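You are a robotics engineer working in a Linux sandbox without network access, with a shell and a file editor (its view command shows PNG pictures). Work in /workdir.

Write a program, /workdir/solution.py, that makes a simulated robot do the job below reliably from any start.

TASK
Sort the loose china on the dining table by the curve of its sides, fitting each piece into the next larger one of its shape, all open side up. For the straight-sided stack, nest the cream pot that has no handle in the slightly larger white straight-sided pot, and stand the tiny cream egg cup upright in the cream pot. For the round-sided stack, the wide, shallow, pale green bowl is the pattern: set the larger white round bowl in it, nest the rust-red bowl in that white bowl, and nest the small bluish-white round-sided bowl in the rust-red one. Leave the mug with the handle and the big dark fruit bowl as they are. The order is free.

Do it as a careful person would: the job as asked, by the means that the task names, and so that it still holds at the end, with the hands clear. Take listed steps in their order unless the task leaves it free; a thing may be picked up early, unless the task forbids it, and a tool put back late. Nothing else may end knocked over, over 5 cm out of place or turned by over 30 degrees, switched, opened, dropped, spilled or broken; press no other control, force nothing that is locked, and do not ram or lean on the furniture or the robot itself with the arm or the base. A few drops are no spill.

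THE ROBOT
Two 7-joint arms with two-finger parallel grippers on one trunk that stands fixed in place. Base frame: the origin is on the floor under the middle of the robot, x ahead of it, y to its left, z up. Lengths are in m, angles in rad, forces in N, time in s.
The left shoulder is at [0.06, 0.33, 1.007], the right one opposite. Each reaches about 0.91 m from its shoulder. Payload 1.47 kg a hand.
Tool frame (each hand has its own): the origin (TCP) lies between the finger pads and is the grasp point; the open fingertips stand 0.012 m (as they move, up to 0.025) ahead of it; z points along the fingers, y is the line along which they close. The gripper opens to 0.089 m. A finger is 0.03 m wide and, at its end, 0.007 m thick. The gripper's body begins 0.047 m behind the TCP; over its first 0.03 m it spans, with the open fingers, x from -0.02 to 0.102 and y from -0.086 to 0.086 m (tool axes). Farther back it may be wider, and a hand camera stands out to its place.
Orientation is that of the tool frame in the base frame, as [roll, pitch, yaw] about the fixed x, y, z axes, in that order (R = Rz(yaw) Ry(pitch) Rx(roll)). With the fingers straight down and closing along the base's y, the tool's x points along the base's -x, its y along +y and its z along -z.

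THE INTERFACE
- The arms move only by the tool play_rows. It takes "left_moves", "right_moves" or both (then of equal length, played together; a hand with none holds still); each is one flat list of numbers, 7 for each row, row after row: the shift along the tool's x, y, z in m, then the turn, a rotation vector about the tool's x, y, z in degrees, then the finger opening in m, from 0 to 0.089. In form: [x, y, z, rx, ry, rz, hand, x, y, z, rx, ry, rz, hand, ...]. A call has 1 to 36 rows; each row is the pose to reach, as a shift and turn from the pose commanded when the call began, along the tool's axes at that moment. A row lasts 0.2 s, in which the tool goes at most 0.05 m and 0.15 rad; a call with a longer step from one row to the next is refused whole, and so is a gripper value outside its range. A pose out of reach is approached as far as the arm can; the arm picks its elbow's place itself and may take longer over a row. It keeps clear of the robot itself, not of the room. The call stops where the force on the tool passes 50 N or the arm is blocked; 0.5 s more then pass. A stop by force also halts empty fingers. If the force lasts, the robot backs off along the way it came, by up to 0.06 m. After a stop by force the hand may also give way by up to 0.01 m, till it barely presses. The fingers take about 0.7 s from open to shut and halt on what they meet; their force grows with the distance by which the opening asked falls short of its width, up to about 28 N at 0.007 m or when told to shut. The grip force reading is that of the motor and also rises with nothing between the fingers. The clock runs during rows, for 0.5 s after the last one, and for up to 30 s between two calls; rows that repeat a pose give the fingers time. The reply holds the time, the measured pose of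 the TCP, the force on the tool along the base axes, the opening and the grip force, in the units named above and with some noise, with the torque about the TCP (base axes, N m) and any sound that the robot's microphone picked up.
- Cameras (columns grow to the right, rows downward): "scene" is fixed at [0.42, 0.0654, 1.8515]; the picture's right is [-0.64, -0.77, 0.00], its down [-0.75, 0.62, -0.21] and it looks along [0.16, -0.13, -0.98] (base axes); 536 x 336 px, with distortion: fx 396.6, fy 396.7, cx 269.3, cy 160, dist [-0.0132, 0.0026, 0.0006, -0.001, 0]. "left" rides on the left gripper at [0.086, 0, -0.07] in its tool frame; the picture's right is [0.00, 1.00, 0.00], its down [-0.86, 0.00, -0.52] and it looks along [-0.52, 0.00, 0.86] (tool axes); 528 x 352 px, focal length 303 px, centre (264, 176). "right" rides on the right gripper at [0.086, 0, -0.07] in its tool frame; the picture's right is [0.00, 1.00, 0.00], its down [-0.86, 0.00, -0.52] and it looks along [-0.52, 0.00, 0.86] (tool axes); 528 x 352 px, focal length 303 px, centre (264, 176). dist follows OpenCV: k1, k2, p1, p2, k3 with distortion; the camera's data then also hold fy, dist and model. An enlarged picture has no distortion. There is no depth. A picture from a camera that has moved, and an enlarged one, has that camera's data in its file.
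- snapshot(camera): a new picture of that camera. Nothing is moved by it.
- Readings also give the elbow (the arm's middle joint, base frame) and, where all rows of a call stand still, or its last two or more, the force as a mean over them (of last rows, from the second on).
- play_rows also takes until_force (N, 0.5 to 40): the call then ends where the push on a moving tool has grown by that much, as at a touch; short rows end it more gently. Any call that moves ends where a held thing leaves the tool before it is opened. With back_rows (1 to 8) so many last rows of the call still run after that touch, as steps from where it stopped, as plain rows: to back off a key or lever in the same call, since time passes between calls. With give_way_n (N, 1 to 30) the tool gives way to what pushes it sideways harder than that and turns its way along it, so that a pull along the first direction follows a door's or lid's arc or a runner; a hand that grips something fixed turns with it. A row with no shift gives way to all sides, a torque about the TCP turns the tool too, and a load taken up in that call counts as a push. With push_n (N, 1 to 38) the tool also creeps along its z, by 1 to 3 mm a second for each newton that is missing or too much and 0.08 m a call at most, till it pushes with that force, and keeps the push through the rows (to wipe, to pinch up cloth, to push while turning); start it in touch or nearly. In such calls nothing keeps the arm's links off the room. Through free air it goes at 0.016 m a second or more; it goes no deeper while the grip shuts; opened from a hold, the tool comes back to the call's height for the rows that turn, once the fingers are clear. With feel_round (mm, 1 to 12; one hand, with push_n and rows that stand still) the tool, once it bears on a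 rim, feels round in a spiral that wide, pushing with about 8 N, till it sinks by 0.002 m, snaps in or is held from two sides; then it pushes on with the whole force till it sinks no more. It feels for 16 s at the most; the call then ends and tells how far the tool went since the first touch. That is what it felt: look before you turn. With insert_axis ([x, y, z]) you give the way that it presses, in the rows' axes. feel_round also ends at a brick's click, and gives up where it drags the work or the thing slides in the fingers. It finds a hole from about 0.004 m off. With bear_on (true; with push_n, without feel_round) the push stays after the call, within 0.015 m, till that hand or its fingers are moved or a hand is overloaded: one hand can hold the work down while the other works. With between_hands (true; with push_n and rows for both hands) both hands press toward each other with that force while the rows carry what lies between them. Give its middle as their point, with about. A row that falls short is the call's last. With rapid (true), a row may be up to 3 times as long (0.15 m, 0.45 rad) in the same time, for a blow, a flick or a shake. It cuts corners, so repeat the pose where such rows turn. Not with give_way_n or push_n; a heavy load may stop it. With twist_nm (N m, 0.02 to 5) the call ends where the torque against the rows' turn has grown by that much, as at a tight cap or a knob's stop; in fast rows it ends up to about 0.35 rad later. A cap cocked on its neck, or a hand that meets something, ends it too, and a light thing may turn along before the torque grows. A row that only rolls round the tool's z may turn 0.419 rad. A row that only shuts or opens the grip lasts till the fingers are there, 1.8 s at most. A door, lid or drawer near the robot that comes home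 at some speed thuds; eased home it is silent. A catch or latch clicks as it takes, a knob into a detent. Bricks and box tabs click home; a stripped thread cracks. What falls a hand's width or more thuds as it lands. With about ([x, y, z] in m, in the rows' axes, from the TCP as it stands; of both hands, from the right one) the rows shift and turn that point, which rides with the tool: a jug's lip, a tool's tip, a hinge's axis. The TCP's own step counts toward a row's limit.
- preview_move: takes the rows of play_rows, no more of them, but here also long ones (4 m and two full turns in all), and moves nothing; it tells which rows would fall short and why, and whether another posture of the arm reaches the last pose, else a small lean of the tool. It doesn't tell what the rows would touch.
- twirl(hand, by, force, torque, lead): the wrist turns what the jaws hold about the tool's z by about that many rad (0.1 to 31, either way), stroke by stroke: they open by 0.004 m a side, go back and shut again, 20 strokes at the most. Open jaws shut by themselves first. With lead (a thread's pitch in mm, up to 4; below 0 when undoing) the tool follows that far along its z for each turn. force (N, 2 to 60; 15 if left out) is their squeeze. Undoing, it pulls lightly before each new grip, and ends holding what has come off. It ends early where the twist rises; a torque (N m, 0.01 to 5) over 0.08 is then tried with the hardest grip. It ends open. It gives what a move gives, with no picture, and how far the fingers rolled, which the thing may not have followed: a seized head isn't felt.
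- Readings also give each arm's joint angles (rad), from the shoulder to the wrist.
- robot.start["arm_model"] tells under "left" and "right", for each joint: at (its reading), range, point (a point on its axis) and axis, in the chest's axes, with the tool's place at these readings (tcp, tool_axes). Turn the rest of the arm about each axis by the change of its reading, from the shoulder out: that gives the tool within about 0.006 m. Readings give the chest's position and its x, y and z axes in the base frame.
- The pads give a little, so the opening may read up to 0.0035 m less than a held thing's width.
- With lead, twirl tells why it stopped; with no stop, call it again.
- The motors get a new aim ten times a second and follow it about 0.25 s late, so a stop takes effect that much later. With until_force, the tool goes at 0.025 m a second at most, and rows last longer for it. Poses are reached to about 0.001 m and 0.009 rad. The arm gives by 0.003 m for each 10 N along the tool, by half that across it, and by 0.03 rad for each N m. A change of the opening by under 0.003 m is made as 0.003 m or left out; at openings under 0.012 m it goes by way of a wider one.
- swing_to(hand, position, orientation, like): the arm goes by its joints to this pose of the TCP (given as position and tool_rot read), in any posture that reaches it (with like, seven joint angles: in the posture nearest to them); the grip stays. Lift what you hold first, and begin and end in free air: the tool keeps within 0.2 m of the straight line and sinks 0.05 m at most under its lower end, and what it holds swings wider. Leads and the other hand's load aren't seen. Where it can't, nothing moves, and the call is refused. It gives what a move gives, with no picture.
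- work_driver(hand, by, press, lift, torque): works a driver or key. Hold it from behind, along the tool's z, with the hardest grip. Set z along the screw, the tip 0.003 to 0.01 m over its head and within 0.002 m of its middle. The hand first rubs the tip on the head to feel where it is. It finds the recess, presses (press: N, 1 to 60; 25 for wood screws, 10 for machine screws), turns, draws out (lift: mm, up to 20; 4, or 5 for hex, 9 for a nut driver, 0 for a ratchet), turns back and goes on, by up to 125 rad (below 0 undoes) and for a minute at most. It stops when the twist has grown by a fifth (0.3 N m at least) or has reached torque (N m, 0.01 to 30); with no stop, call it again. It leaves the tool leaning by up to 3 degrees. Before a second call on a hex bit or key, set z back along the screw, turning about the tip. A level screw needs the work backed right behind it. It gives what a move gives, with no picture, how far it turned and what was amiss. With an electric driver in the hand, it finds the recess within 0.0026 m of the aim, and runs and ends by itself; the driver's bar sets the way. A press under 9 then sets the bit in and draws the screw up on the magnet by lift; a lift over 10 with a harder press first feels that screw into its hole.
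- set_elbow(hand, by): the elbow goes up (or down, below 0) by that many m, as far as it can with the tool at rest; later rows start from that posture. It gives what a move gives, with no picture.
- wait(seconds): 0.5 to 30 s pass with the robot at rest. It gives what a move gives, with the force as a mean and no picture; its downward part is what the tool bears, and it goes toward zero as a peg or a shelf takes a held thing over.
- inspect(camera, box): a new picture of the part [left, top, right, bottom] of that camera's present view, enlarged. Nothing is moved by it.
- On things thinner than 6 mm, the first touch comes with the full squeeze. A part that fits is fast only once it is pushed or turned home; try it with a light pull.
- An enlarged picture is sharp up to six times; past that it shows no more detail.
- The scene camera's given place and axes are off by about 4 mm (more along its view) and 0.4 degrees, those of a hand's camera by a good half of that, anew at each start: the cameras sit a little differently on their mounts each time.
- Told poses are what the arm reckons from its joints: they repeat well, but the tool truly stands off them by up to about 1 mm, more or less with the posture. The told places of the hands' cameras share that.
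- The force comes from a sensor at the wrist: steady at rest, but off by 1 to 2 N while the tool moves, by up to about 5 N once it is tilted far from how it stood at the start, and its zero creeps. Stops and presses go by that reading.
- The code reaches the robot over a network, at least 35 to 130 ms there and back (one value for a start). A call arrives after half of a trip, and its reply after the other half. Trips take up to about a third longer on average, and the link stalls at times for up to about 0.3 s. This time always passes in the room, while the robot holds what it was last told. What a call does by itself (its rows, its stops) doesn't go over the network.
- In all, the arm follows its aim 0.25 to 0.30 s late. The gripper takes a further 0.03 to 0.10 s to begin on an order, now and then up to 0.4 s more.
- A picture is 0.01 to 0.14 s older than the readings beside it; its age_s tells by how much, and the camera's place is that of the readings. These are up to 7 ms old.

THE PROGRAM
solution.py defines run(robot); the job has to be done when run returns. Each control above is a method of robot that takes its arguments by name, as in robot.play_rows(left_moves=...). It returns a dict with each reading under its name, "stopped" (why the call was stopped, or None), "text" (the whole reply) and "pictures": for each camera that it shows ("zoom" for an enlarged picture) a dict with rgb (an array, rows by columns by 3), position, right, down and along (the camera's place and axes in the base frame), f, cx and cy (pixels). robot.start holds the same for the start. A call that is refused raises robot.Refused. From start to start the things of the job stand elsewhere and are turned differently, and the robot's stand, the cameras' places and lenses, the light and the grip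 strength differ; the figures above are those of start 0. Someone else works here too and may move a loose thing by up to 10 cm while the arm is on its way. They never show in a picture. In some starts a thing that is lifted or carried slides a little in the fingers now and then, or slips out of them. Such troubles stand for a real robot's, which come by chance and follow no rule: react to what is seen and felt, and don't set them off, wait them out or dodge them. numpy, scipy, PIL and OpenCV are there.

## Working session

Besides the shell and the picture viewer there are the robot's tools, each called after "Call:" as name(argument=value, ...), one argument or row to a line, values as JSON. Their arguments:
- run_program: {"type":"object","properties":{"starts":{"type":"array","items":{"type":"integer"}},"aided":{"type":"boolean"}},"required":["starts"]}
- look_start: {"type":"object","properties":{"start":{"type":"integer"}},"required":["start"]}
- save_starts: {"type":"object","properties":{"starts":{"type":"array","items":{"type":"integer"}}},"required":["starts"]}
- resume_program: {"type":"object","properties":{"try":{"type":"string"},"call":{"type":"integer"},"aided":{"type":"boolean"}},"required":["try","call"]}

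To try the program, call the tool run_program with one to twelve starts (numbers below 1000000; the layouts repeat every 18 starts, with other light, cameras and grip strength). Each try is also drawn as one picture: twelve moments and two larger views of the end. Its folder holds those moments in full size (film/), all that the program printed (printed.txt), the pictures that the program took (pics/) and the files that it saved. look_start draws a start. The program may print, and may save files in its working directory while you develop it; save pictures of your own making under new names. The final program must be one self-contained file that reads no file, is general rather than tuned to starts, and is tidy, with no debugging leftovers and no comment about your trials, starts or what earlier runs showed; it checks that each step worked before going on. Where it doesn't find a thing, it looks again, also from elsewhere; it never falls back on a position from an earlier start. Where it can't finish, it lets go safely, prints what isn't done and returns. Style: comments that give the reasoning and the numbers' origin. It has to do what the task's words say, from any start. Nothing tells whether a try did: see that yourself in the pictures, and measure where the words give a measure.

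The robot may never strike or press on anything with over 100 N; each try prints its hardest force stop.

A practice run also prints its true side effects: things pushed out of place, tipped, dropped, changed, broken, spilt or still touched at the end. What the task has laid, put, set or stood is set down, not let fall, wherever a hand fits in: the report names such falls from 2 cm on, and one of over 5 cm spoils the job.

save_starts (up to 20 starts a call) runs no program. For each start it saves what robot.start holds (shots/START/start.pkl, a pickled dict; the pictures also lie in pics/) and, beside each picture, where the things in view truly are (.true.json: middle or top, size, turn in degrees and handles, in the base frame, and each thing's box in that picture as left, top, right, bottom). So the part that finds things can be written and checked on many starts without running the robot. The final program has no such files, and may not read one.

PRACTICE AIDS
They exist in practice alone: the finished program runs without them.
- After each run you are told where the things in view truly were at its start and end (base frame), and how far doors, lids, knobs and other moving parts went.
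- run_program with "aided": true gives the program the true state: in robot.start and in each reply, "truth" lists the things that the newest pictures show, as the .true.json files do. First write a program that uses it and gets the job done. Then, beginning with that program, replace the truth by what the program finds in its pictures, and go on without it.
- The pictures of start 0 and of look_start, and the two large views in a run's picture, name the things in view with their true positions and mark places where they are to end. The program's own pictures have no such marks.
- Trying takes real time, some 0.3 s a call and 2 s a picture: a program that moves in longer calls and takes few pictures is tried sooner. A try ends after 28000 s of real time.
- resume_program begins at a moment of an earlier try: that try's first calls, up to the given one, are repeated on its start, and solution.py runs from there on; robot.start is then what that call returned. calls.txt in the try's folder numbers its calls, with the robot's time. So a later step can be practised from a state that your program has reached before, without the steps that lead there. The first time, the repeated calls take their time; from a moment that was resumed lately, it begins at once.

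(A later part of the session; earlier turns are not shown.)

```bash
cd /workdir; cat src/p7_job.py
```

```text
# ---------------------------------------------------------------------------- the job

FOUND = 0.36        # a rim that is there scores 0.45 to 0.8, wood grain and shadows under 0.3
SURE = 0.5          # a fit that has caught only part of a rim scores less than this
OUTLINED = 0.39     # a toppled pot's outline scores 0.44 to 0.6, a chance match up to 0.36
TOUCH = 3           # N; just over what the force reading wanders while the tool moves
ROUNDS = 12         # attempts at one piece; one that has toppled takes up to four
TOURS = 3           # of the whole table for one piece; after these it is taken to be gone
NEAR = 0.23         # from this far the largest rim fits in a picture with the fingers well clear
# Seen from 0.36 m, these places cover the part of the table that the arms reach.
LOOKOUTS = np.array([(x, y, TABLE) for y in (0.12, -0.12, 0.36, -0.36) for x in (0.62, 0.82)])


def refit(view, guess, sideways, lengthways=0.002, tilt=1.0):
    """The piece as a hand's camera shows it near the guess; a poor match widens the search."""
    fits = [fit_rim(view, guess, sideways, lengthways, tilt)]
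    if fits[0][1] < SURE:
        fits.append(fit_rim(view, guess, 2 * sideways, 2 * lengthways, 2 * tilt))
    piece, score, _ = max(fits, key=lambda fit: fit[1])
    if score < FOUND:
        raise Trouble(f"the {guess.kind.name} is not where it was")
    return piece


def search(views, guess, others):
    """The piece near the guess, however it has come to rest; None if two views do not show it."""
    piece, score = search_rim(views, guess, others)
    if guess.kind in POTS and (score < SURE or piece.tilt > 9):
        toppled, value = search_outline(views, guess, others)
        # The inner edge of an open pot's rim passes for the foot of one that stands on its head.
        if value > OUTLINED and (score < SURE or toppled.tilt < 135):
            return toppled
    return piece if score > SURE else None


class Job:
    def __init__(self, robot):
        self.robot = robot
        self.arms = [Arm(robot, "left"), Arm(robot, "right")]
        self.placed = {stack: 1 for stack in STACKS}    # how many of its pieces are in place
        self.table = Table()
        self.held = None        # the gripped piece, in the tool frame
        self.failed = []        # grips that have gone wrong
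        self.tours = Counter()  # how often each piece has been sought all over the table

    def use(self, arm):
        """Gets the other arm out of this one's way."""
        for other in self.arms:
            if other is not arm:
                other.park()
        return arm

    def clear(self):
        """Frees the hands, wherever an attempt has left them, and takes them off the table."""
        for arm in self.arms:
            if arm.holds():
                arm.feel(arm.pose.shifted((TABLE + TIP - arm.pose.position[2]) * UP), TOUCH)
            if arm.asked == 0:
                arm.grip(max(PINCH_OPENING, clasp_opening(arm.reading("opening"))))
            rise = TABLE + 0.15 - arm.pose.position[2]      # the swing may sink by 0.05 m
            if rise > 0.01:     # a little toward the shoulder, as the arm may be at full stretch
                back = -0.3 * level(arm.bearing(arm.pose.position))
                arm.withdraw(arm.pose.shifted(rise * (UP + back)))
        self.use(None)

    # ---- looking

    def open_rims(self):
        """The pieces that nothing covers, with the heights of their rims."""
        pieces = []
        for stack, count in self.placed.items():
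            pieces.append(nested(stack[count - 1], (0, 0)))
            pieces.extend(standing(kind, (0, 0)) for kind in stack[count:])
        return {piece.kind: piece.centre[2] for piece in pieces}

    def survey(self):
        self.clear()
        picture = self.robot.snapshot(camera="scene")["pictures"]["scene"]
        view = View(picture, self.table.survey and self.table.survey.view.origin)
        self.table.take(Survey(self.robot, "scene", view, self.open_rims(), self.table.pieces))

    def look_at(self, point, distance=NEAR, unlike=None):
        """Points the nearer hand's camera there, `unlike` an earlier view. Returns that arm."""
        for arm in sorted(self.arms, key=lambda arm: apart(arm.shoulder, point)):
            poses = [pose for pose in look_poses(arm, point, distance)
                     if unlike is None or apart(pose.place(arm.mount), unlike.origin) > 0.09]
            for pose in poses[:4]:
                if self.use(arm).can_pass([pose]):
                    arm.move(pose, WIDE)
                    return arm
        raise Trouble("a place to look at is out of reach")

    def sightings(self, kind):
        """Where a piece may be: where it was last seen, then wherever a camera sees its like."""
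        if kind in self.table.pieces:
            yield self.table.pieces[kind]
        if kind in POTS:
            for place in self.table.survey.toppled(kind, self.table.others(kind)):
                yield standing(kind, place)
        self.tours[kind] += 1
        if self.tours[kind] > TOURS:
            return
        print(f"Looking for the {kind.name} from elsewhere.")
        for point in LOOKOUTS:
            arm = self.look_at(point, 0.36)
            seen = Survey(self.robot, arm.name, arm.look(), self.open_rims(), {}).pieces
            if kind in seen:
                yield seen[kind]

    def look_for(self, guess, unlike=None):
        """A near view of a piece, without the other china but for what it is to stand in."""
        view = self.look_at(guess.centre, unlike=unlike).look()
        for other in self.table.others(guess.kind):
            if other.kind not in HOSTS[guess.kind]:
                view.hide(other.hull())
        return view

    def locate(self, kind, loose):
        """Finds a piece and measures it from near by. Returns it with that picture."""
        others = self.table.others(kind)
        for guess in self.sightings(kind):
            if not any(look_poses(arm, guess.centre, NEAR) for arm in self.arms):
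                continue
            view = self.look_for(guess)
            piece, score, _ = fit_rim(view, guess, 0.01, 0.002, 1)
            if score < SURE or loose and (piece.tilt > 9 or piece.touches(others)):
                piece = search([view, self.look_for(guess, view)], guess, others)
            if piece:
                self.table.note(piece)
                return piece, view
        raise Trouble(f"the {kind.name} is not to be seen")

    def check_stack(self, stack):
        """Measures a stack from its top piece outward. Returns that piece."""
        top, view = self.locate(stack[self.placed[stack] - 1], loose=False)
        piece = top
        for kind in reversed(HOSTS[top.kind]):
            view.hide(piece.rim())
            play = kind.radius - piece.kind.radius
            host, score, _ = fit_rim(view, nested(kind, piece.centre), 0.001 + play / 2, 0.001, 0.5)
            if score < FOUND or not piece.sits_in(nested(kind, host.centre)):
                self.placed[stack] -= 1
                raise Trouble(f"the {piece.kind.name} is not in its place")
            piece = nested(kind, host.centre)
            self.table.note(piece)
        return nested(top.kind, top.centre)

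    # ---- one piece

    def pick(self, plan, piece):
        """Pinches the piece, which is measured twice on the way in case it has been moved."""
        arm, pinch = plan.arm, plan.pinch
        near = piece.kind.depth + 0.018     # the fingertips stand that far over the rim
        for standoff, sideways in ((STANDOFF, 0.004), (near, 0.002)):
            arm.move(pinch.backed(pose_for(pinch.held, piece, plan.pick), standoff), PINCH_OPENING)
            piece = refit(arm.look(), piece, sideways)
        pose = pose_for(pinch.held, piece, plan.pick)
        arm.move(pinch.backed(pose, near - 0.008))
        if arm.feel(pose, TOUCH + 2):       # a finger that only brushes the wall may go on
            raise Trouble(f"a finger met something at the {piece.kind.name}")
        arm.grip(0)
        if not arm.holds():
            raise Trouble(f"the fingers missed the {piece.kind.name}")
        return piece

    def check_hold(self, plan):
        """Measures how the piece sits in the fingers. Returns the picture."""
        arm, kind = plan.arm, plan.pinch.kind
        if not arm.holds():
            raise Trouble(f"the {kind.name} slipped out of the fingers")
        view = arm.look()
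        fits = [fit_rim(view, arm.pose.carrying(self.held), 0.003, 0.004, 4)]
        if fits[0][1] < SURE:
            centres, axes = plan.pinch.slid(arm.pose)
            best = np.argmax(view.rim_score(kind, centres, axes, 36)[0])
            fits.append(fit_rim(view, Piece(kind, centres[best], axes[best]), 0.002, 0.002, 2))
        piece, score, _ = max(fits, key=lambda fit: fit[1])
        if score < FOUND:
            raise Trouble(f"the {kind.name} has shifted in the fingers")
        self.held = arm.pose.holding(piece)
        return view

    def carry(self, arm, goal, heading):
        """Takes the held piece, level, to above its goal."""
        piece = arm.pose.carrying(self.held)
        way = route(piece, goal, self.table)
        if piece.tilt > 9:      # its foot swings out as it is levelled, so it is lifted clear first
            arm.move(arm.pose.shifted(way[0] - piece.centre), step=0.01)
        poses = carry_poses(self.held, way, arm.pose.heading, heading, 0.022)
        arm.go(arm.line(poses[0], 0.02, self.held.centre) + poses[1:])

    def lower(self, arm, goal, heading):
        """Lowers the held piece till it touches. Returns how far that is above its goal."""
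        seat = pose_for(self.held, goal, heading)
        arm.move(seat.shifted((arm.pose.carrying(self.held).centre[2] - goal.centre[2]) * UP))
        arm.feel(seat.shifted(-0.006 * UP), TOUCH)      # past it by twice the height's error
        return arm.pose.position[2] - seat.position[2]

    def let_go(self, plan, goal):
        """Opens the fingers just enough and draws them back."""
        arm = plan.arm
        self.table.pieces[goal.kind] = goal
        arm.grip(arm.reading("opening") + 0.009)    # the pads' give takes up to 3.5 mm of it
        arm.withdraw(plan.pinch.backed(arm.pose))

    def put(self, plan, goal, host):
        arm, kind = plan.arm, goal.kind
        view = self.check_hold(plan)
        if host:
            view.hide(arm.pose.carrying(self.held).hull())
            goal = upright(refit(view, host, 0.002, 0.001, 0.5), host.centre[2]).seat(kind)
            inward = unit((goal.centre - pose_for(self.held, goal, plan.put).position) * [1, 1, 0])
            goal = goal.shifted(kind.aside * inward)
        gap = self.lower(arm, goal, plan.put)
        if not arm.holds():
            raise Trouble(f"the {kind.name} slipped out of the fingers")
        # Where no finger fits between the two walls, the outer one lands on the host's rim.
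        if gap > kind.depth + 0.004:
            raise Trouble(f"the {kind.name} does not go down into its place")
        self.let_go(plan, goal)

    def transfer(self, plan, piece, goal, host):
        """Brings a piece to its goal or, if that fails, back to where it stood."""
        arm, kind = plan.arm, piece.kind
        piece = self.pick(plan, piece)
        self.held = arm.pose.holding(piece)
        try:
            # A short lift first: the piece has to come along by at least half of it.
            arm.move(arm.pose.shifted(0.018 * UP), step=0.01)
            self.check_hold(plan)
            if arm.pose.carrying(self.held).foot[2] < piece.foot[2] + 0.009:
                raise Trouble(f"the {kind.name} slides in the fingers")
            self.carry(arm, goal, plan.put)
            self.put(plan, goal, host)
        except (Trouble, self.robot.Refused):
            if arm.holds() and piece.stands:
                self.carry(arm, piece, plan.pick)
                self.lower(arm, piece, plan.pick)
                self.let_go(plan, piece)
            else:
                self.table.pieces[kind] = standing(kind, arm.pose.carrying(self.held).centre)
            raise

    def choose(self, options, piece, goal):
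        """The best of the plans that the arm's joints can carry out, rather not one that failed."""
        way = route(piece, goal, self.table)
        options = sorted(options, key=lambda plan: plan.cost + self.failed.count(plan.grip))
        for plan in options[:8]:
            pinch = plan.pinch
            pick, put = pose_for(pinch.held, piece, plan.pick), pose_for(pinch.held, goal, plan.put)
            carry = carry_poses(pinch.held, way, plan.pick, plan.put, 0.06)
            stations = [pinch.backed(pick), pick, *carry, put, pinch.backed(put)]
            if self.use(plan.arm).can_pass(stations):
                return plan
        raise Trouble(f"no arm can bring the {piece.kind.name} to its place")

    def bring(self, piece, host):
        """Sets a piece in its host and returns True or, if no arm reaches both well, sets it
        down between the two arms."""
        kind, goal = piece.kind, host.seat(piece.kind)
        options = plans(self.arms, piece, goal, self.table)
        cost = options[0].cost if options else np.inf
        if cost > 3:        # near the arm's limits; a second grip counts as a cost of 2
            relayed, spot, first_legs = relay(self.arms, piece, goal, self.table)
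            if relayed + 2 < cost:
                goal, host, options = spot, None, first_legs
        plan = self.choose(options, piece, goal)
        print(f"The {plan.arm.name} arm sets the {kind.name} "
              + (f"in the {host.kind.name}." if host else "down for the other arm."))
        try:
            self.transfer(plan, piece, goal, host)
        except Trouble:
            self.failed.append(plan.grip)
            raise
        return host is not None

    # ---- a toppled pot

    def tip_back(self, piece, host):
        """Pushes a pot that lies aslant in its host back onto its foot."""
        for arm, first, last in pushes(self.arms, piece, host, self.table)[:8]:
            if self.use(arm).can_pass([first.backed(STANDOFF), first, last]):
                break
        else:
            raise Trouble(f"no arm can tip the {piece.kind.name} back")
        print(f"The {arm.name} arm tips the {piece.kind.name} back onto its foot.")
        self.table.pieces[piece.kind] = host.seat(piece.kind)
        arm.move(first.backed(STANDOFF), 0)
        arm.move(first.backed(0.03))
        if arm.feel(first, TOUCH) or arm.feel(last, TOUCH):
            raise Trouble(f"the fingers met something at the {piece.kind.name}")
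        arm.withdraw(arm.pose.backed(STANDOFF))

    def turn(self, piece, options):
        """Takes a toppled pot between the fingers and sets it down turned."""
        kind = piece.kind
        for turn in options[:8]:
            arm, poses = turn.arm, turn_poses(turn, piece, self.table)
            stations = [turn.pick.backed(STANDOFF), turn.pick, *poses[::4], turn.put]
            if self.use(arm).can_pass(stations):
                break
        else:
            raise Trouble(f"no arm can turn the {kind.name}")
        print(f"The {arm.name} arm turns the toppled {kind.name}.")
        held, opening = turn.pick.holding(piece), clasp_opening(turn.width)
        arm.move(turn.pick.backed(STANDOFF), opening)
        if arm.feel(turn.pick, TOUCH + 2):
            raise Trouble(f"a finger met something at the {kind.name}")
        arm.grip(0)
        # The pot tapers and the pads give, which together take up to 12 mm off its width.
        if not arm.holds() or not -0.012 < arm.reading("opening") - turn.width < 0.004:
            raise Trouble(f"the fingers missed the {kind.name}")
        try:
            arm.move(poses[0], step=0.006)
            arm.go(arm.line(poses[1], 0.012) + poses[2:-1])
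            arm.go(arm.line(poses[-1], 0.02, held.middle))
            arm.feel(turn.put.shifted(-0.006 * UP), TOUCH)
        finally:
            self.table.pieces[kind] = standing(kind, arm.pose.place(held.middle))
        arm.grip(opening)
        arm.withdraw(arm.pose.backed(0.06))

    def advance(self, piece, host):
        """Takes the next step with a piece. Returns whether it should be in its host by now."""
        if piece.kind in POTS and piece.tilt > TOPPLED:
            if piece.kind is EGG_CUP and apart(piece.middle, host.centre) < host.kind.radius - 0.01:
                self.tip_back(piece, host)      # no finger fits beside it or, aslant, into it
                return False
            options = turns(self.arms, piece, self.table)
            if options:     # else a pinch on its wall may still do
                self.turn(piece, options)
                return False
        return piece.sits_in(host) or self.bring(piece, host)

    # ---- the whole

    def build(self, stack):
        """Works at a stack till a look shows it complete. Returns whether it is.

        Each round checks what the last one has set in, and takes it off the count if it is amiss.
        """
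        rounds = Counter()
        while rounds[self.placed[stack]] < ROUNDS:
            rounds[self.placed[stack]] += 1
            try:
                self.survey()
                if self.placed[stack] == len(stack):
                    self.check_stack(stack)
                    return True
                piece, _ = self.locate(stack[self.placed[stack]], loose=True)
                if self.advance(piece, self.check_stack(stack)):
                    self.placed[stack] += 1
            except (Trouble, self.robot.Refused) as trouble:
                print(f"Setback: {trouble}.")
        return False


def run(robot):
    job = Job(robot)
    # The first stack is checked again at the end, as it has stood unwatched.
    done = {stack: job.build(stack) for stack in STACKS + STACKS[:1]}
    try:
        job.clear()
    except (Trouble, robot.Refused) as trouble:
        print(f"The hands are not drawn right back: {trouble}.")
    for stack in STACKS:
        if not done[stack]:
            left = ", ".join(kind.name for kind in stack[job.placed[stack]:]) or "the last check"
            print(f"Not done in the {stack[0].name}: {left}.")
```

```bash
cd /workdir; cat src/p6_plan.py
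```

```text
# ---------------------------------------------------------------------------- planning

STANDOFF = 0.085    # from this far back along the wall the camera sees a piece's whole rim
HEADINGS = np.radians(np.arange(-110, 111, 10))     # what the wrist allows about the arm's bearing
# The gripper's body and camera (tool frame), with the fingers' links as they stand when shut.
BODY = np.array([(x, y, z) for x in (-0.02, 0.04, 0.102) for y in (-0.06, 0, 0.06)
                 for z in (-0.047, -0.1)] + [(0, -0.055, -0.033), (0, 0.055, -0.033)])
CLEAR = 0.022       # under a carried piece's foot; a slide in the fingers takes up to half of it
PINCH_OPENING = 0.024   # puts the inner finger in the middle of the egg cup, the tightest place


@dataclass(frozen=True)
class Pinch:
    """A grip on a piece's wall, with one finger inside and one outside.

    The piece lies toward `side` (+1 or -1) of the tool's y axis. The fingers lie flat on the wall
    and may `slant` along it (rad), which lets the wrist stay nearer to the shoulder.
    """
    kind: Kind
    side: int
    slant: float

    @property
    def down(self):
        """The way down the wall, in the tool frame."""
        return np.array([-np.sin(self.slant), 0, np.cos(self.slant)])

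    def backed(self, pose, by=STANDOFF):
        """The pose drawn back up the wall."""
        return pose.shifted(-by * pose.rotation @ self.down)

    @property
    def held(self):
        """The piece in the tool frame."""
        kind, lean = self.kind, np.radians(self.kind.lean)
        inward = np.array([0, self.side, 0])
        axis = np.sin(lean) * inward - np.cos(lean) * self.down
        out = -np.cos(lean) * inward - np.sin(lean) * self.down
        # The outer pad touches with its middle, the inner with its edges, 15 mm to each side.
        outer = 0.985 * kind.radius     # the walls are faceted; this is their mean radius
        radius = (outer + np.sqrt((outer - WALL) ** 2 - 0.015 ** 2)) / 2
        depth = kind.depth - 0.008 * np.sin(self.slant)     # a slanting finger's corner dips
        return Piece(kind, np.array([0, 0, TIP]) - radius * out - depth * self.down, axis)

    def slid(self, pose):
        """Rim middles and axes that the piece can take by sliding, drooping and swinging."""
        held, pivot = self.held, np.array([0, 0, TIP]) - self.kind.depth * self.down
        slide, droop, swing = np.random.default_rng(0).uniform(-1, 1, (3, 3000, 1))
        along_wall = np.cross([0, 1, 0], self.down)
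        turns = Rotation.from_rotvec(0.35 * droop * along_wall + 0.25 * swing * [0, 1, 0])
        slides = self.kind.depth * abs(slide) * self.down
        centres = pivot + slides + turns.apply(held.centre - pivot)
        return pose.place(centres), turns.apply(held.axis) @ pose.rotation.T


def pose_for(held, piece, heading):
    """The tool pose, with the camera toward `heading`, that puts a held piece where `piece` is."""
    def frame(axis, ahead):
        across = unit(np.cross(axis, ahead))
        return np.column_stack([np.cross(across, axis), across, axis])

    rotation = frame(piece.axis, level(heading)) @ frame(held.axis, np.array([1.0, 0, 0])).T
    return Pose(piece.centre - rotation @ held.centre, rotation)


def clearance(points, others):
    """How near these points come to the table or to other china."""
    return np.min([other.wall_distance(points) for other in others] + [points[:, 2] - TABLE])


def awkwardness(arm, pinch, piece, heading, others, table):
    """What speaks against holding a piece at that place with that heading; inf if it can't be."""
    pose = pose_for(pinch.held, piece, heading)
    lifted = pose_for(pinch.held, upright(piece, piece.centre[2] + STANDOFF), heading)
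    strain = max(arm.strain(p) for p in (pose, pinch.backed(pose), lifted))
    if strain == np.inf:
        return np.inf
    finger = finger_corners(PINCH_OPENING, -pinch.side)
    room = clearance(pose.place(np.vstack([finger, finger * [0, 1, 1], BODY])), others)
    if room < -0.002:       # more than the error of these outlines
        return np.inf
    return (strain + 3 * max(0, 1 - room / 0.02) + 2 * table.cluttered(pose.place(BODY)).mean()
            + 0.2 * abs(heading - arm.bearing(piece.centre)))


@dataclass(frozen=True)
class Plan:
    """Which arm takes a piece how, and with which headings it picks it up and sets it down."""
    arm: Arm
    pinch: Pinch
    pick: float
    put: float
    cost: float

    @property
    def grip(self):
        return self.pinch.kind, self.arm, self.pinch.side


def best_heading(arm, pinch, piece, others, table):
    headings = arm.bearing(piece.centre) + HEADINGS
    costs = [awkwardness(arm, pinch, piece, heading, others, table) for heading in headings]
    return min(zip(costs, headings))


def plans(arms, piece, goal, table):
    """All ways to bring a piece to its goal in one carry, the best first."""
    others = table.others(piece.kind)
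    beside = [other for other in others if apart(other.centre, goal.centre) > other.kind.radius]
    found = []
    for arm in arms:
        for side in (1, -1):
            # A slant leaves less of the pads on the wall, but a far or leaning piece needs it.
            for slant in range(0, 56, 5):
                pinch = Pinch(piece.kind, side, np.radians(slant))
                first, pick = best_heading(arm, pinch, piece, others, table)
                if first < np.inf:
                    second, put = best_heading(arm, pinch, goal, beside, table)
                    found.append(Plan(arm, pinch, pick, put, first + second + slant / 8))
    return sorted((plan for plan in found if plan.cost < np.inf), key=lambda plan: plan.cost)


def free_spots(kind, table):
    """Places on bare wood where a piece can stand within reach of both arms, the nearest first."""
    shared = np.arange(0.5, 0.8, 0.02), np.arange(-0.2, 0.21, 0.02)
    cells = np.stack(np.meshgrid(*shared, [TABLE]), -1).reshape(-1, 3)
    disc = np.vstack([share * (kind.radius + 0.02) * spokes(UP, 24)[0] for share in (0.3, 0.65, 1)])
    free = table.cluttered(cells[:, None] + disc).mean(1) < 0.03
    free &= cells[:, 0] > table.front + kind.radius + 0.01
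    for other in table.others(kind):
        free &= apart(cells, other.centre) > other.kind.radius + kind.radius + 0.03
    cells = sorted(cells[free], key=lambda cell: apart(cell, np.array([0.62, 0, 0])))
    return [standing(kind, cell) for cell in cells]


def relay(arms, piece, goal, table):
    """The cost of having one arm leave the piece for the other, the spot, and the plans to it."""
    options = [(np.inf, None, [])]
    for spot in free_spots(piece.kind, table)[:12:3]:
        there, on = plans(arms, piece, spot, table), plans(arms, spot, goal, table)
        if there and on:
            options.append((there[0].cost + on[0].cost, spot, there))
    return min(options, key=lambda option: option[0])


def route(piece, goal, table):
    """The places of the rim's middle on the way to above the goal.

    A piece that slips comes to least harm low over bare wood. So the way bends round the other
    china and off the table's edge, and rises only where something has to be passed over.
    """
    kind, others = piece.kind, table.others(piece.kind)
    t = np.linspace(0, 1, 61)[:, None]
    straight = piece.centre + t * t * (3 - 2 * t) * (goal.centre - piece.centre)
    across = np.cross(UP, unit(goal.centre - piece.centre + 1e-6))
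    bulges = np.linspace(-0.3, 0.3, 13)
    ways = np.array([straight + 3 * t * (1 - t) * ((1 - t) * first + t * second) * across
                     for first in bulges for second in bulges])
    under, overlap = np.full(ways.shape[:2], TABLE), np.zeros(ways.shape[:2])
    for other in others:    # the margin is for the outer finger and for what the survey errs
        depth = other.kind.radius + kind.radius + 0.025 - apart(ways, other.centre)
        under = np.maximum(under, np.where(depth > 0, other.centre[2], TABLE))
        overlap = np.maximum(overlap, depth / 0.03)
    outline = TABLE * UP + (kind.radius + 0.01) * spokes(UP, 12)[0]
    clutter = table.cluttered(ways[..., None, :] * [1, 1, 0] + outline).mean(-1)
    brink = np.maximum(table.front + kind.base + 0.03 - ways[..., 0], 0) / 0.03
    beyond = ways[..., 0] > max(piece.centre[0], goal.centre[0]) + 0.005    # toward full stretch
    # The weights are the lengths of detour that one length of such a way is worth.
    risk = 2 * (under > TABLE) + 4 * (overlap + brink) + 3 * clutter + 20 * beyond
    steps = apart(ways[:, 1:], ways[:, :-1])
    best = np.argmin((steps * (1 + risk[:, 1:])).sum(1))
    way, gone = ways[best], np.r_[0, np.cumsum(steps[best])]
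    ramps = under[best] - 1.5 * abs(gone[:, None] - gone)   # it rises ahead of each rim
    way[:, 2] = ramps.max(1) + CLEAR + kind.height
    return way


def carry_poses(held, way, first, last, step):
    """Tool poses that take a level piece along a way while the heading goes from first to last."""
    # The TCP swings round the piece, and a row may turn by 0.15 rad: both count toward a step.
    length = np.r_[0, np.cumsum(np.linalg.norm(np.diff(way, axis=0), axis=1) + 1e-6)]
    turn = abs(last - first)
    count = int(max((length[-1] + turn * held.kind.radius) / step, turn * 0.2 / step)) + 1
    shares = np.linspace(0, 1, count + 1)
    places = np.column_stack([np.interp(shares * length[-1], length, column) for column in way.T])
    return [pose_for(held, Piece(held.kind, place, UP), first + share * (last - first))
            for share, place in zip(shares, places)]


def look_poses(arm, point, distance):
    """Poses that show a point in the middle of the picture, the best first.

    A view about 30 degrees off plumb shows both where a rim is and how it is tilted.
    """
    bearing, rated = arm.bearing(point), []
    for lean in np.radians([0, 15, 30, 45]):
        for turn in np.radians([0, 45, -45, 90, -90]):
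            rotation = leaning(bearing, lean) @ Rotation.from_rotvec([0, 0, turn]).as_matrix()
            sight = rotation @ unit(np.array([-0.4, 0, 0.9]))   # just over the fingertips
            pose = Pose(point - distance * sight - rotation @ [0.086, 0, -0.07], rotation)
            slant = abs(np.arccos(-sight[2]) - np.radians(30))
            rated.append((2 * arm.strain(pose) + 2 * slant + 0.2 * abs(turn), pose))
    return [pose for cost, pose in sorted(rated, key=lambda pair: pair[0]) if cost < np.inf]


# ---------------------------------------------------------------------------- toppled pots

TOPPLED = 30    # degrees; up to here a pot rocks back onto its foot, which it does till about 45
# The open gripper's body and the wrist behind it (tool frame).
HAND = np.vstack([BODY * [1, 1.4, 1]]
                 + [0.05 * spokes(UP, 8)[0] - back * UP for back in (0.15, 0.2, 0.25)])


def hindrance(pose, opening, others, table):
    """What speaks against the hand's being in that pose; inf if there is no room for it."""
    corners = np.array([finger_corners(opening, side) for side in (1, -1)])
    fingers = np.linspace(corners[:, :, None], corners[:, None], 6).reshape(-1, 3)
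    room = clearance(pose.place(np.vstack([fingers, HAND])), others)
    if room < 0:
        return np.inf
    return 3 * max(0, 1 - room / 0.012) + 2 * table.cluttered(pose.place(HAND)).mean()


def squared_up(arm, point, axis):
    """Tool axes over a point, variously leaning, with the fingers closing along or across `axis`."""
    bearing = arm.bearing(point)
    for lean, toward in np.radians([(0, 0), *product((12, 24, 36), range(0, 360, 30))]):
        along = leaning(bearing + toward, lean)[:, 2]
        across = unit(np.cross(along, axis))
        for closing in (across, -across, np.cross(along, across), np.cross(across, along)):
            rotation = np.column_stack([np.cross(closing, along), closing, along])
            if rotation[:, 0] @ level(bearing) > np.cos(HEADINGS[-1]):
                yield rotation


@dataclass(frozen=True)
class Turn:
    """How an arm takes a toppled pot between its fingers, and how it sets it down."""
    arm: Arm
    pick: Pose
    put: Pose
    width: float    # of the pot between the fingers
    cost: float


def clasp_opening(width):
    """Leaves each finger 7 mm, twice what two views err, as far as the gripper opens."""
    return min(WIDE, width + 0.014)


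def clasps(arm, piece, table):
    """The poses in which the fingers can close on a pot, each with its width there and a cost."""
    others = table.others(piece.kind)
    for rotation in squared_up(arm, piece.middle, piece.axis):
        lengthways = abs(rotation[:, 1] @ piece.axis)
        if 0.1 < lengthways < 0.95:     # the pads would not lie flat on its rim and foot
            continue
        width = np.ptp(piece.hull() @ rotation[:, 1])
        # The tips go past the middle of its sides, or over the upper 24 mm of its rim and foot.
        depth = 0.024 - piece.kind.radius if lengthways > 0.1 else 0.008
        for aside in np.linspace(-0.02, 0.02, 5):   # off its middle, where that is under a rim
            pose = Pose(piece.middle + rotation @ [aside, 0, depth - fingertip(width)], rotation)
            cost = (max(arm.strain(pose), arm.strain(pose.backed(STANDOFF))) + 100 * abs(aside)
                    + hindrance(pose, clasp_opening(width), others, table))
            if cost < np.inf:
                yield pose, width, cost


def turns(arms, piece, table):
    """All ways to set a toppled pot upright or, failing that, to lay it down better.

    The hand rights a pot by leaning till the fingers point almost level ahead, with the wrist out
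    over the table's edge. That takes a pot whose mouth points away from the robot, so any other
    is first laid down that way.
    """
    kind, others, found = piece.kind, table.others(piece.kind), []
    spots = free_spots(kind, table)[:24:4] + [standing(kind, piece.middle)]
    spots = [spot for spot in spots if not spot.touches(others)]
    ends = [*product((-30, 0, 30), (20, 40, 55, 70)), *product(range(-120, 121, 30), (0,))]
    ends = [(heading, leaning(heading, lean)) for heading, lean in np.radians(ends)]
    for arm in arms:
        for pick, width, cost in sorted(clasps(arm, piece, table), key=lambda clasp: clasp[2])[:50]:
            held = pick.holding(piece)
            for spot, (heading, rotation) in product(spots, ends):
                axis = rotation @ held.axis
                tilt = np.arccos(axis[2])
                if tilt < np.radians(TOPPLED - 5):
                    outcome = 5 * tilt
                elif abs(axis[2]) < 0.35 and axis[0] > 0.45:    # the second turn costs about 5
                    outcome = 10 + 5 * abs(axis[2]) - 2 * axis[0]
                else:
                    continue
                middle = upright(spot, rest_height(kind, tilt) - kind.height / 2 * axis[2]).centre
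                put = Pose(middle - rotation @ held.middle, rotation)
                if abs(heading - arm.bearing(middle)) < HEADINGS[-1]:
                    cost_there = (arm.strain(Pose(middle, leaning(heading))) + 0.5 * abs(heading)
                                  + hindrance(put, clasp_opening(width), others, table))
                    found.append(Turn(arm, pick, put, width, cost + cost_there + outcome))
    return sorted((turn for turn in found if turn.cost < np.inf), key=lambda turn: turn.cost)


def turn_poses(turn, piece, table):
    """The tool's way from a turn's pick to above its put. The fingers point down as it travels."""
    kind, middle = piece.kind, turn.pick.holding(piece).middle
    # The pot may have rolled under a bowl's rim, so it leaves slantwise.
    nearest = min(table.others(kind), key=lambda other: other.wall_distance(piece.middle))
    away = 0.015 * (unit((piece.middle - nearest.centre) * [1, 1, 0]) + UP)
    way = route(standing(kind, piece.middle + away), standing(kind, turn.put.place(middle)), table)
    way[:, 2] += np.hypot(kind.radius, kind.height / 2) - kind.height    # clear, however it is turned
    plumb = Pose(turn.put.position, leaning(turn.put.heading))
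    rotations = [pose.rotation for pose in blend(turn.pick, plumb, np.linspace(0, 1, 31), middle)]
    stations = zip([piece.middle + away, *way[::2], way[-1]],
                   [turn.pick.rotation, *rotations, turn.put.rotation])
    return [Pose(place - rotation @ middle, rotation) for place, rotation in stations]


def pushes(arms, piece, host, table):
    """Ways for shut fingers to tip a pot that lies aslant in its host back onto its foot.

    They start in its mouth, under the top of its rim but over the host's, and end past the host's
    middle. Each way is an arm with its first and last pose; the best comes first.
    """
    mouth = unit(piece.axis * [1, 1, 0])
    top = max(piece.rim(), key=lambda point: point[2])
    start = top + (0.012 + 0.01 * piece.axis[2]) * mouth    # the fingers' corners meet the rim first
    start[2] = max(top[2] - 0.014, host.centre[2] + 0.004)
    stroke = ((host.centre - start) @ mouth - 0.012) * mouth
    found = []
    for arm in arms:
        for rotation in squared_up(arm, start, mouth):
            pose = Pose(start - TIP * rotation[:, 2], rotation)
            cost = (arm.strain(pose) + arm.strain(pose.shifted(stroke)) + 10 * (1 + rotation[2, 2])
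                    + hindrance(pose, 0, table.others(piece.kind), table))
            if abs(rotation[:, 1] @ mouth) > 0.8 and cost < np.inf:
                found.append((cost, arm, pose, pose.shifted(stroke)))
    return [way[1:] for way in sorted(found, key=lambda way: way[0])]
```

```bash
cd /workdir; cat src/p1_things.py src/p5_arm.py
```

```text
"""Nests the loose china on the table into a straight-sided and a round-sided stack.

Every piece is known by the circle of its rim. The fixed camera finds the pieces; a hand's
camera measures each one again just before it is gripped, while it is held and after it is
let go. A piece is pinched by its wall, carried low and lowered by feel. Whatever does not go
as expected ends that attempt safely, and the next one is planned from a new look at the table.
"""
from collections import Counter
from copy import copy
from dataclasses import dataclass
from itertools import product

import cv2
import numpy as np
from scipy.spatial.transform import Rotation

UP = np.array([0.0, 0.0, 1.0])
TABLE = 0.76    # the dining table's height


class Trouble(Exception):
    """An attempt did not go as planned; the message says how."""


# ---------------------------------------------------------------------------- the china

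@dataclass(frozen=True)
class Kind:
    """A piece of china. Sizes are measured off its outline from above and from the side."""
    name: str
    radius: float   # of the rim's outer edge
    height: float
    floor: float    # height of the inner floor, on which the next smaller piece stands
    base: float     # radius of that floor
    lean: float     # of the upper wall from the vertical, degrees
    depth: float    # how far down the wall the fingers pinch it
    aside: float    # how far off its host's middle it is set, to make room for the outer finger


EGG_CUP = Kind("egg cup", 0.024, 0.048, 0.005, 0.017, 4, 0.015, 0.003)
CREAM_POT = Kind("cream pot", 0.040, 0.055, 0.005, 0.031, 6, 0.012, 0.003)
WHITE_POT = Kind("white pot", 0.050, 0.060, 0.005, 0.039, 6, 0.012, 0)
SMALL_BOWL = Kind("small bluish-white bowl", 0.055, 0.046, 0.007, 0.022, 15, 0.013, 0.005)
RED_BOWL = Kind("rust-red bowl", 0.070, 0.061, 0.007, 0.028, 15, 0.016, 0)
WHITE_BOWL = Kind("white bowl", 0.075, 0.056, 0.007, 0.031, 18, 0.020, 0)
GREEN_BOWL = Kind("pale green bowl", 0.105, 0.047, 0.007, 0.047, 30, 0.020, 0)
STACKS = ((WHITE_POT, CREAM_POT, EGG_CUP), (GREEN_BOWL, WHITE_BOWL, RED_BOWL, SMALL_BOWL))
HOSTS = {kind: stack[:rank] for stack in STACKS for rank, kind in enumerate(stack)}
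POTS = STACKS[0][1:]    # these are tall enough to topple when they slip; a bowl rocks back
WALL = 0.0036       # thickness of every piece at its rim
BEVEL = 0.0015      # the rim's two edges lie this much under its crest


@dataclass(frozen=True)
class Piece:
    """Where a piece is: the middle of its rim and the way in which it opens."""
    kind: Kind
    centre: np.ndarray
    axis: np.ndarray

    @property
    def tilt(self):
        return np.degrees(np.arccos(np.clip(self.axis[2], -1, 1)))

    @property
    def foot(self):
        return self.centre - self.kind.height * self.axis

    @property
    def middle(self):
        return self.centre - self.kind.height / 2 * self.axis

    @property
    def lift(self):
        """How high its lowest point is over the table."""
        return self.centre[2] - rest_height(self.kind, np.radians(self.tilt))

    def shifted(self, by):
        return Piece(self.kind, self.centre + by, self.axis)

    def seat(self, kind):
        """Where a piece of that kind is when it stands in the middle of this one."""
        return Piece(kind, self.foot + (self.kind.floor + kind.height) * self.axis, self.axis)

    def sits_in(self, host):
        """Whether it stands in the host, level and right down, as nearly as a picture tells.

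        One picture gives a rim's place to 3 mm, its height to 8 mm and its tilt to a few degrees.
        """
        seat = host.seat(self.kind).centre
        return (apart(self.centre, seat) < host.kind.radius - self.kind.radius + 0.003
                and self.tilt < 9 and abs(self.centre[2] - seat[2]) < 0.008)

    @property
    def stands(self):
        """Whether it stands on the table or a napkin, as nearly as a picture tells."""
        return self.kind.radius * np.radians(self.tilt) < 0.004 and self.foot[2] < TABLE + 0.008

    def touches(self, others):
        """Whether it is within a finger's breadth of another piece, so that it may lean on it."""
        return any(apart(self.centre, other.centre) < self.kind.radius + other.kind.radius + 0.012
                   for other in others)

    def rim(self):
        """Points round the rim."""
        return self.centre + self.kind.radius * spokes(self.axis, 24)[0]

    def hull(self):
        """Points on the outside: round the rim, the belly and the foot."""
        kind, out = self.kind, spokes(self.axis, 24)[0]
        belly = kind.radius - kind.height / 2 * np.tan(np.radians(kind.lean))
        rings = ((0, kind.radius), (0.5, belly), (1, kind.base + WALL))
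        return np.vstack([self.centre - share * kind.height * self.axis + radius * out
                          for share, radius in rings])

    def wall_distance(self, points):
        """How far points are from the wall, taken as a cone through the rim."""
        offset = points - self.centre
        height = offset @ self.axis
        radius = np.linalg.norm(offset - height[..., None] * self.axis, axis=-1)
        flat = np.stack([radius - self.kind.radius + WALL / 2, height], -1)
        lean = np.radians(self.kind.lean)
        down = np.array([-np.sin(lean), -np.cos(lean)])
        nearest = np.clip(flat @ down, 0, self.kind.height)[..., None] * down
        return np.linalg.norm(flat - nearest, axis=-1) - WALL / 2


def rest_height(kind, tilt):
    """The height of the rim's middle when the piece touches the table, with its foot or its rim."""
    return TABLE + np.maximum(kind.height * np.cos(tilt) + (kind.base + WALL / 2) * np.sin(tilt),
                              kind.radius * np.sin(tilt))


def standing(kind, point):
    """A piece that stands upright on the table at that place."""
    return Piece(kind, np.array([point[0], point[1], TABLE + kind.height]), UP)


def nested(kind, point):
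    """A piece that stands at that place in all the larger ones of its stack."""
    return standing(kind, point).shifted(sum(host.floor for host in HOSTS[kind]) * UP)


def upright(piece, height):
    """The piece set level, with its rim at that height."""
    return Piece(piece.kind, np.r_[piece.centre[:2], height], UP)


def apart(first, second):
    """The horizontal distance between two points."""
    return np.linalg.norm((first - second)[..., :2], axis=-1)


def unit(v):
    return v / np.linalg.norm(v, axis=-1, keepdims=True)


def level(azimuth):
    """Horizontal unit vectors."""
    return np.stack([np.cos(azimuth), np.sin(azimuth), np.zeros_like(azimuth)], -1)


def tilted(tilt, azimuth):
    """Unit vectors that lean from the vertical by `tilt` toward `azimuth`."""
    return np.sin(tilt)[..., None] * level(azimuth) + np.cos(tilt)[..., None] * UP


def spokes(axes, count):
    """For each axis: unit vectors from it to `count` points round it, and the tangents there."""
    axes = axes[..., None, :]
    first = unit(np.cross(axes, [0.6, 0.64, 0.48]))    # any direction that no axis takes
    second = np.cross(axes, first)
    angle = np.linspace(0, 2 * np.pi, count, endpoint=False)[:, None]
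    return (np.cos(angle) * first + np.sin(angle) * second,
            np.cos(angle) * second - np.sin(angle) * first)



# ---------------------------------------------------------------------------- the arms

WIDE = 0.089    # the gripper's full opening
TIP = 0.024     # nearly shut fingertips stand this far ahead of the TCP


@dataclass(frozen=True)
class Pose:
    """The TCP's position and the tool's axes (as columns) in the base frame."""
    position: np.ndarray
    rotation: np.ndarray

    @property
    def heading(self):
        """The azimuth of the side on which the hand's camera stands out."""
        return np.arctan2(self.rotation[1, 0], self.rotation[0, 0])

    def shifted(self, by):
        return Pose(self.position + by, self.rotation)

    def backed(self, by):
        """The pose drawn back along the fingers."""
        return self.shifted(-by * self.rotation[:, 2])

    def place(self, points):
        """Points of the tool frame in the base frame."""
        return self.position + points @ self.rotation.T

    def carrying(self, held):
        """A piece of the tool frame in the base frame."""
        return Piece(held.kind, self.place(held.centre), self.rotation @ held.axis)

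    def holding(self, piece):
        """A piece of the base frame in the tool frame."""
        return Piece(piece.kind, (piece.centre - self.position) @ self.rotation,
                     piece.axis @ self.rotation)


def leaning(heading, lean=0.0):
    """Tool axes with the camera toward `heading` and the fingers leaning that way from plumb."""
    return Rotation.from_euler("xyz", [np.pi, -lean, heading]).as_matrix()


def blend(start, goal, shares, about):
    """Poses between two others, with the tool-frame point `about` on a straight line.

    The heading never passes the robot's own side, where the last joint has its stop.
    """
    ends = [Rotation.from_matrix(leaning(p.heading).T @ p.rotation) for p in (start, goal)]
    turn = (ends[0].inv() * ends[1]).as_rotvec()
    poses = []
    for share in shares:
        rotation = (leaning(start.heading + share * (goal.heading - start.heading))
                    @ (ends[0] * Rotation.from_rotvec(share * turn)).as_matrix())
        point = (1 - share) * start.place(about) + share * goal.place(about)
        poses.append(Pose(point - rotation @ about, rotation))
    return poses


def fingertip(opening):
    """How far the fingertips stand ahead of the TCP; they swing back as they open."""
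    return np.interp(opening, [0.035, 0.05, 0.07, WIDE], [TIP, 0.022, 0.018, 0.012])


def finger_corners(opening, side):
    """The corners of one finger (tool frame): 7 mm thick at its tip, 20 mm at the knuckle."""
    tip = fingertip(opening)
    outline = ((0, tip), (0.008, tip), (0, tip - 0.045), (0.02, tip - 0.045))
    return np.array([(x, side * (opening / 2 + y), z) for x in (-0.016, 0.016) for y, z in outline])


class Arm:
    """One arm with its gripper and camera."""

    def __init__(self, robot, name):
        self.robot, self.name = robot, name
        self.sign = 1 if name == "left" else -1
        self.shoulder = np.array([0.06, self.sign * 0.33, 1.007])
        self.reply = robot.start
        self.asked = WIDE
        self.parked = False
        self.mount = camera_mount(robot.start["pictures"][name], self.pose.position,
                                  self.pose.rotation, self.reading("opening"))

    def reading(self, what):
        return self.reply[f"{self.name}_{what}"]

    @property
    def pose(self):
        return Pose(np.array(self.reading("position")),
                    Rotation.from_euler("xyz", self.reading("tool_rot")).as_matrix())

    def holds(self):
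        """Whether china is between the shut fingers: a wall reads 4 mm or more, air reads 0."""
        if self.asked == 0 and self.reading("finger_force") < 15:   # still shutting, or giving way
            self.grip(0)
        return self.asked == 0 and self.reading("opening") > 0.002

    def bearing(self, point):
        return np.arctan2(*(point - self.shoulder)[1::-1])

    def strain(self, pose):
        """How awkward a pose is for the arm: 0 if easy, about 1 near a limit, inf beyond it.

        The lengths come from robot.start["arm_model"]. The wrist lies 0.247 m behind the TCP
        and 0.076 m off the tool's axis, toward the shoulder. The upper arm is 0.298 m long, and
        the forearm 0.351 m, with its axis 0.22 rad under the line from the elbow to the wrist.
        """
        along = pose.rotation[:, 2]
        way = pose.position - 0.247 * along - self.shoulder
        way -= 0.076 * unit(way - (way @ along) * along)
        span = np.linalg.norm(way)
        if not 0.2 < span < 0.64:
            return np.inf
        dip = np.arccos((span ** 2 + 0.351 ** 2 - 0.298 ** 2) / (2 * span * 0.351)) + 0.22
        bend = np.arccos(along @ way / span) - dip
        if bend < 0.2:      # past straight, the wrist flips over and the arm loses its reach
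            return np.inf
        # Levelling a piece that droops in the fingers can take another 0.02 m of the span.
        return max(0, span - 0.6) / 0.04 + max(0, span - 0.62) / 0.01 + max(0, 0.5 - bend) / 0.3

    def look(self):
        """A new picture from the hand's camera, with the fingers left out."""
        pose = self.pose
        picture = self.robot.snapshot(camera=self.name)["pictures"][self.name]
        view = View(picture, pose.place(self.mount))
        for side in (1, -1):
            view.hide(pose.place(finger_corners(self.reading("opening"), side)))
        return view

    def rows(self, poses):
        """The poses as the robot's rows. These count from the measured pose, not the commanded
        one, which takes out the arm's sag under a load."""
        start, rows = self.pose, []
        for pose in poses:
            turn = Rotation.from_matrix(start.rotation.T @ pose.rotation)
            rows += [*(pose.position - start.position) @ start.rotation,
                     *turn.as_rotvec(degrees=True), self.asked]
        return {f"{self.name}_moves": [float(number) for number in rows]}

    def can_pass(self, stations):
        """Whether the joints can take the tool from here through all these poses."""
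        poses = blend(self.pose, stations[0], np.linspace(0.2, 0.8, 4), np.zeros(3)) + stations
        return "fall short" not in self.robot.preview_move(**self.rows(poses))["text"]

    def follow(self, poses, slack=0.008, **options):
        """Goes through the poses, one a row. Returns why it was stopped, if it was."""
        self.parked = False
        for first in range(0, len(poses), 24):      # 24 rows make less than half a turn
            part = poses[max(first - 1, 0):first + 24]      # one again, for an arm that lags
            self.reply = self.robot.play_rows(**self.rows(part), **options)
            if self.reply["stopped"]:
                return self.reply["stopped"]
            if np.linalg.norm(self.pose.position - part[-1].position) > slack:
                raise Trouble(f"the {self.name} arm falls short of its aim")
        return None

    def line(self, goal, step, about=np.zeros(3)):
        """The rows of a straight move, each at most `step` m and 0.12 rad long."""
        probes = blend(self.pose, goal, np.linspace(0, 1, 9), about)
        need = max(max(np.linalg.norm(b.position - a.position) / step,
                       Rotation.from_matrix(a.rotation.T @ b.rotation).magnitude() / 0.12)
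                   for a, b in zip(probes, probes[1:]))
        count = max(1, int(np.ceil(8 * need)))
        return blend(self.pose, goal, np.arange(1, count + 1) / count, about)

    def go(self, poses, **options):
        """A move through free air."""
        stopped = self.follow(poses, **options)
        if stopped:
            raise Trouble(f"the {self.name} arm was {stopped}")

    def move(self, goal, opening=None, step=0.035):
        if opening is not None:
            self.asked = opening
        self.go(self.line(goal, step))

    def withdraw(self, goal):
        """A slow move away from the china, as far toward the goal as the arm reaches."""
        self.go(self.line(goal, 0.012), slack=np.inf)

    def feel(self, goal, force):
        """A slow move that ends at a touch. Returns whether something stopped it."""
        return self.follow(self.line(goal, 0.004), until_force=force) is not None

    def grip(self, opening):
        self.asked = opening
        self.reply = self.robot.play_rows(**{f"{self.name}_moves": [0, 0, 0, 0, 0, 0, opening]})

    def park(self):
        """Goes beside the table, out of the fixed camera's way and the other arm's.

        The swing also sets the posture. With the elbow out and the second joint positive, the
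        arm can stretch to any part of the table without its first joint meeting a stop.
        """
        if self.parked:
            return
        position = np.array([0.38, self.sign * 0.58, 1.03])
        rotation = leaning(self.bearing(position))
        try:
            self.reply = self.robot.swing_to(
                hand=self.name, position=position.tolist(),
                orientation=Rotation.from_matrix(rotation).as_euler("xyz").tolist(),
                like=[-2.2, 0.5, 1.6, 2.0, -0.5, 1.3, 0.2])
        except self.robot.Refused:      # the swing would stray too far; rows keep the posture
            self.move(Pose(position, rotation))
        if self.reply["stopped"]:
            raise Trouble(f"the {self.name} arm was {self.reply['stopped']}")
        self.parked = True
```

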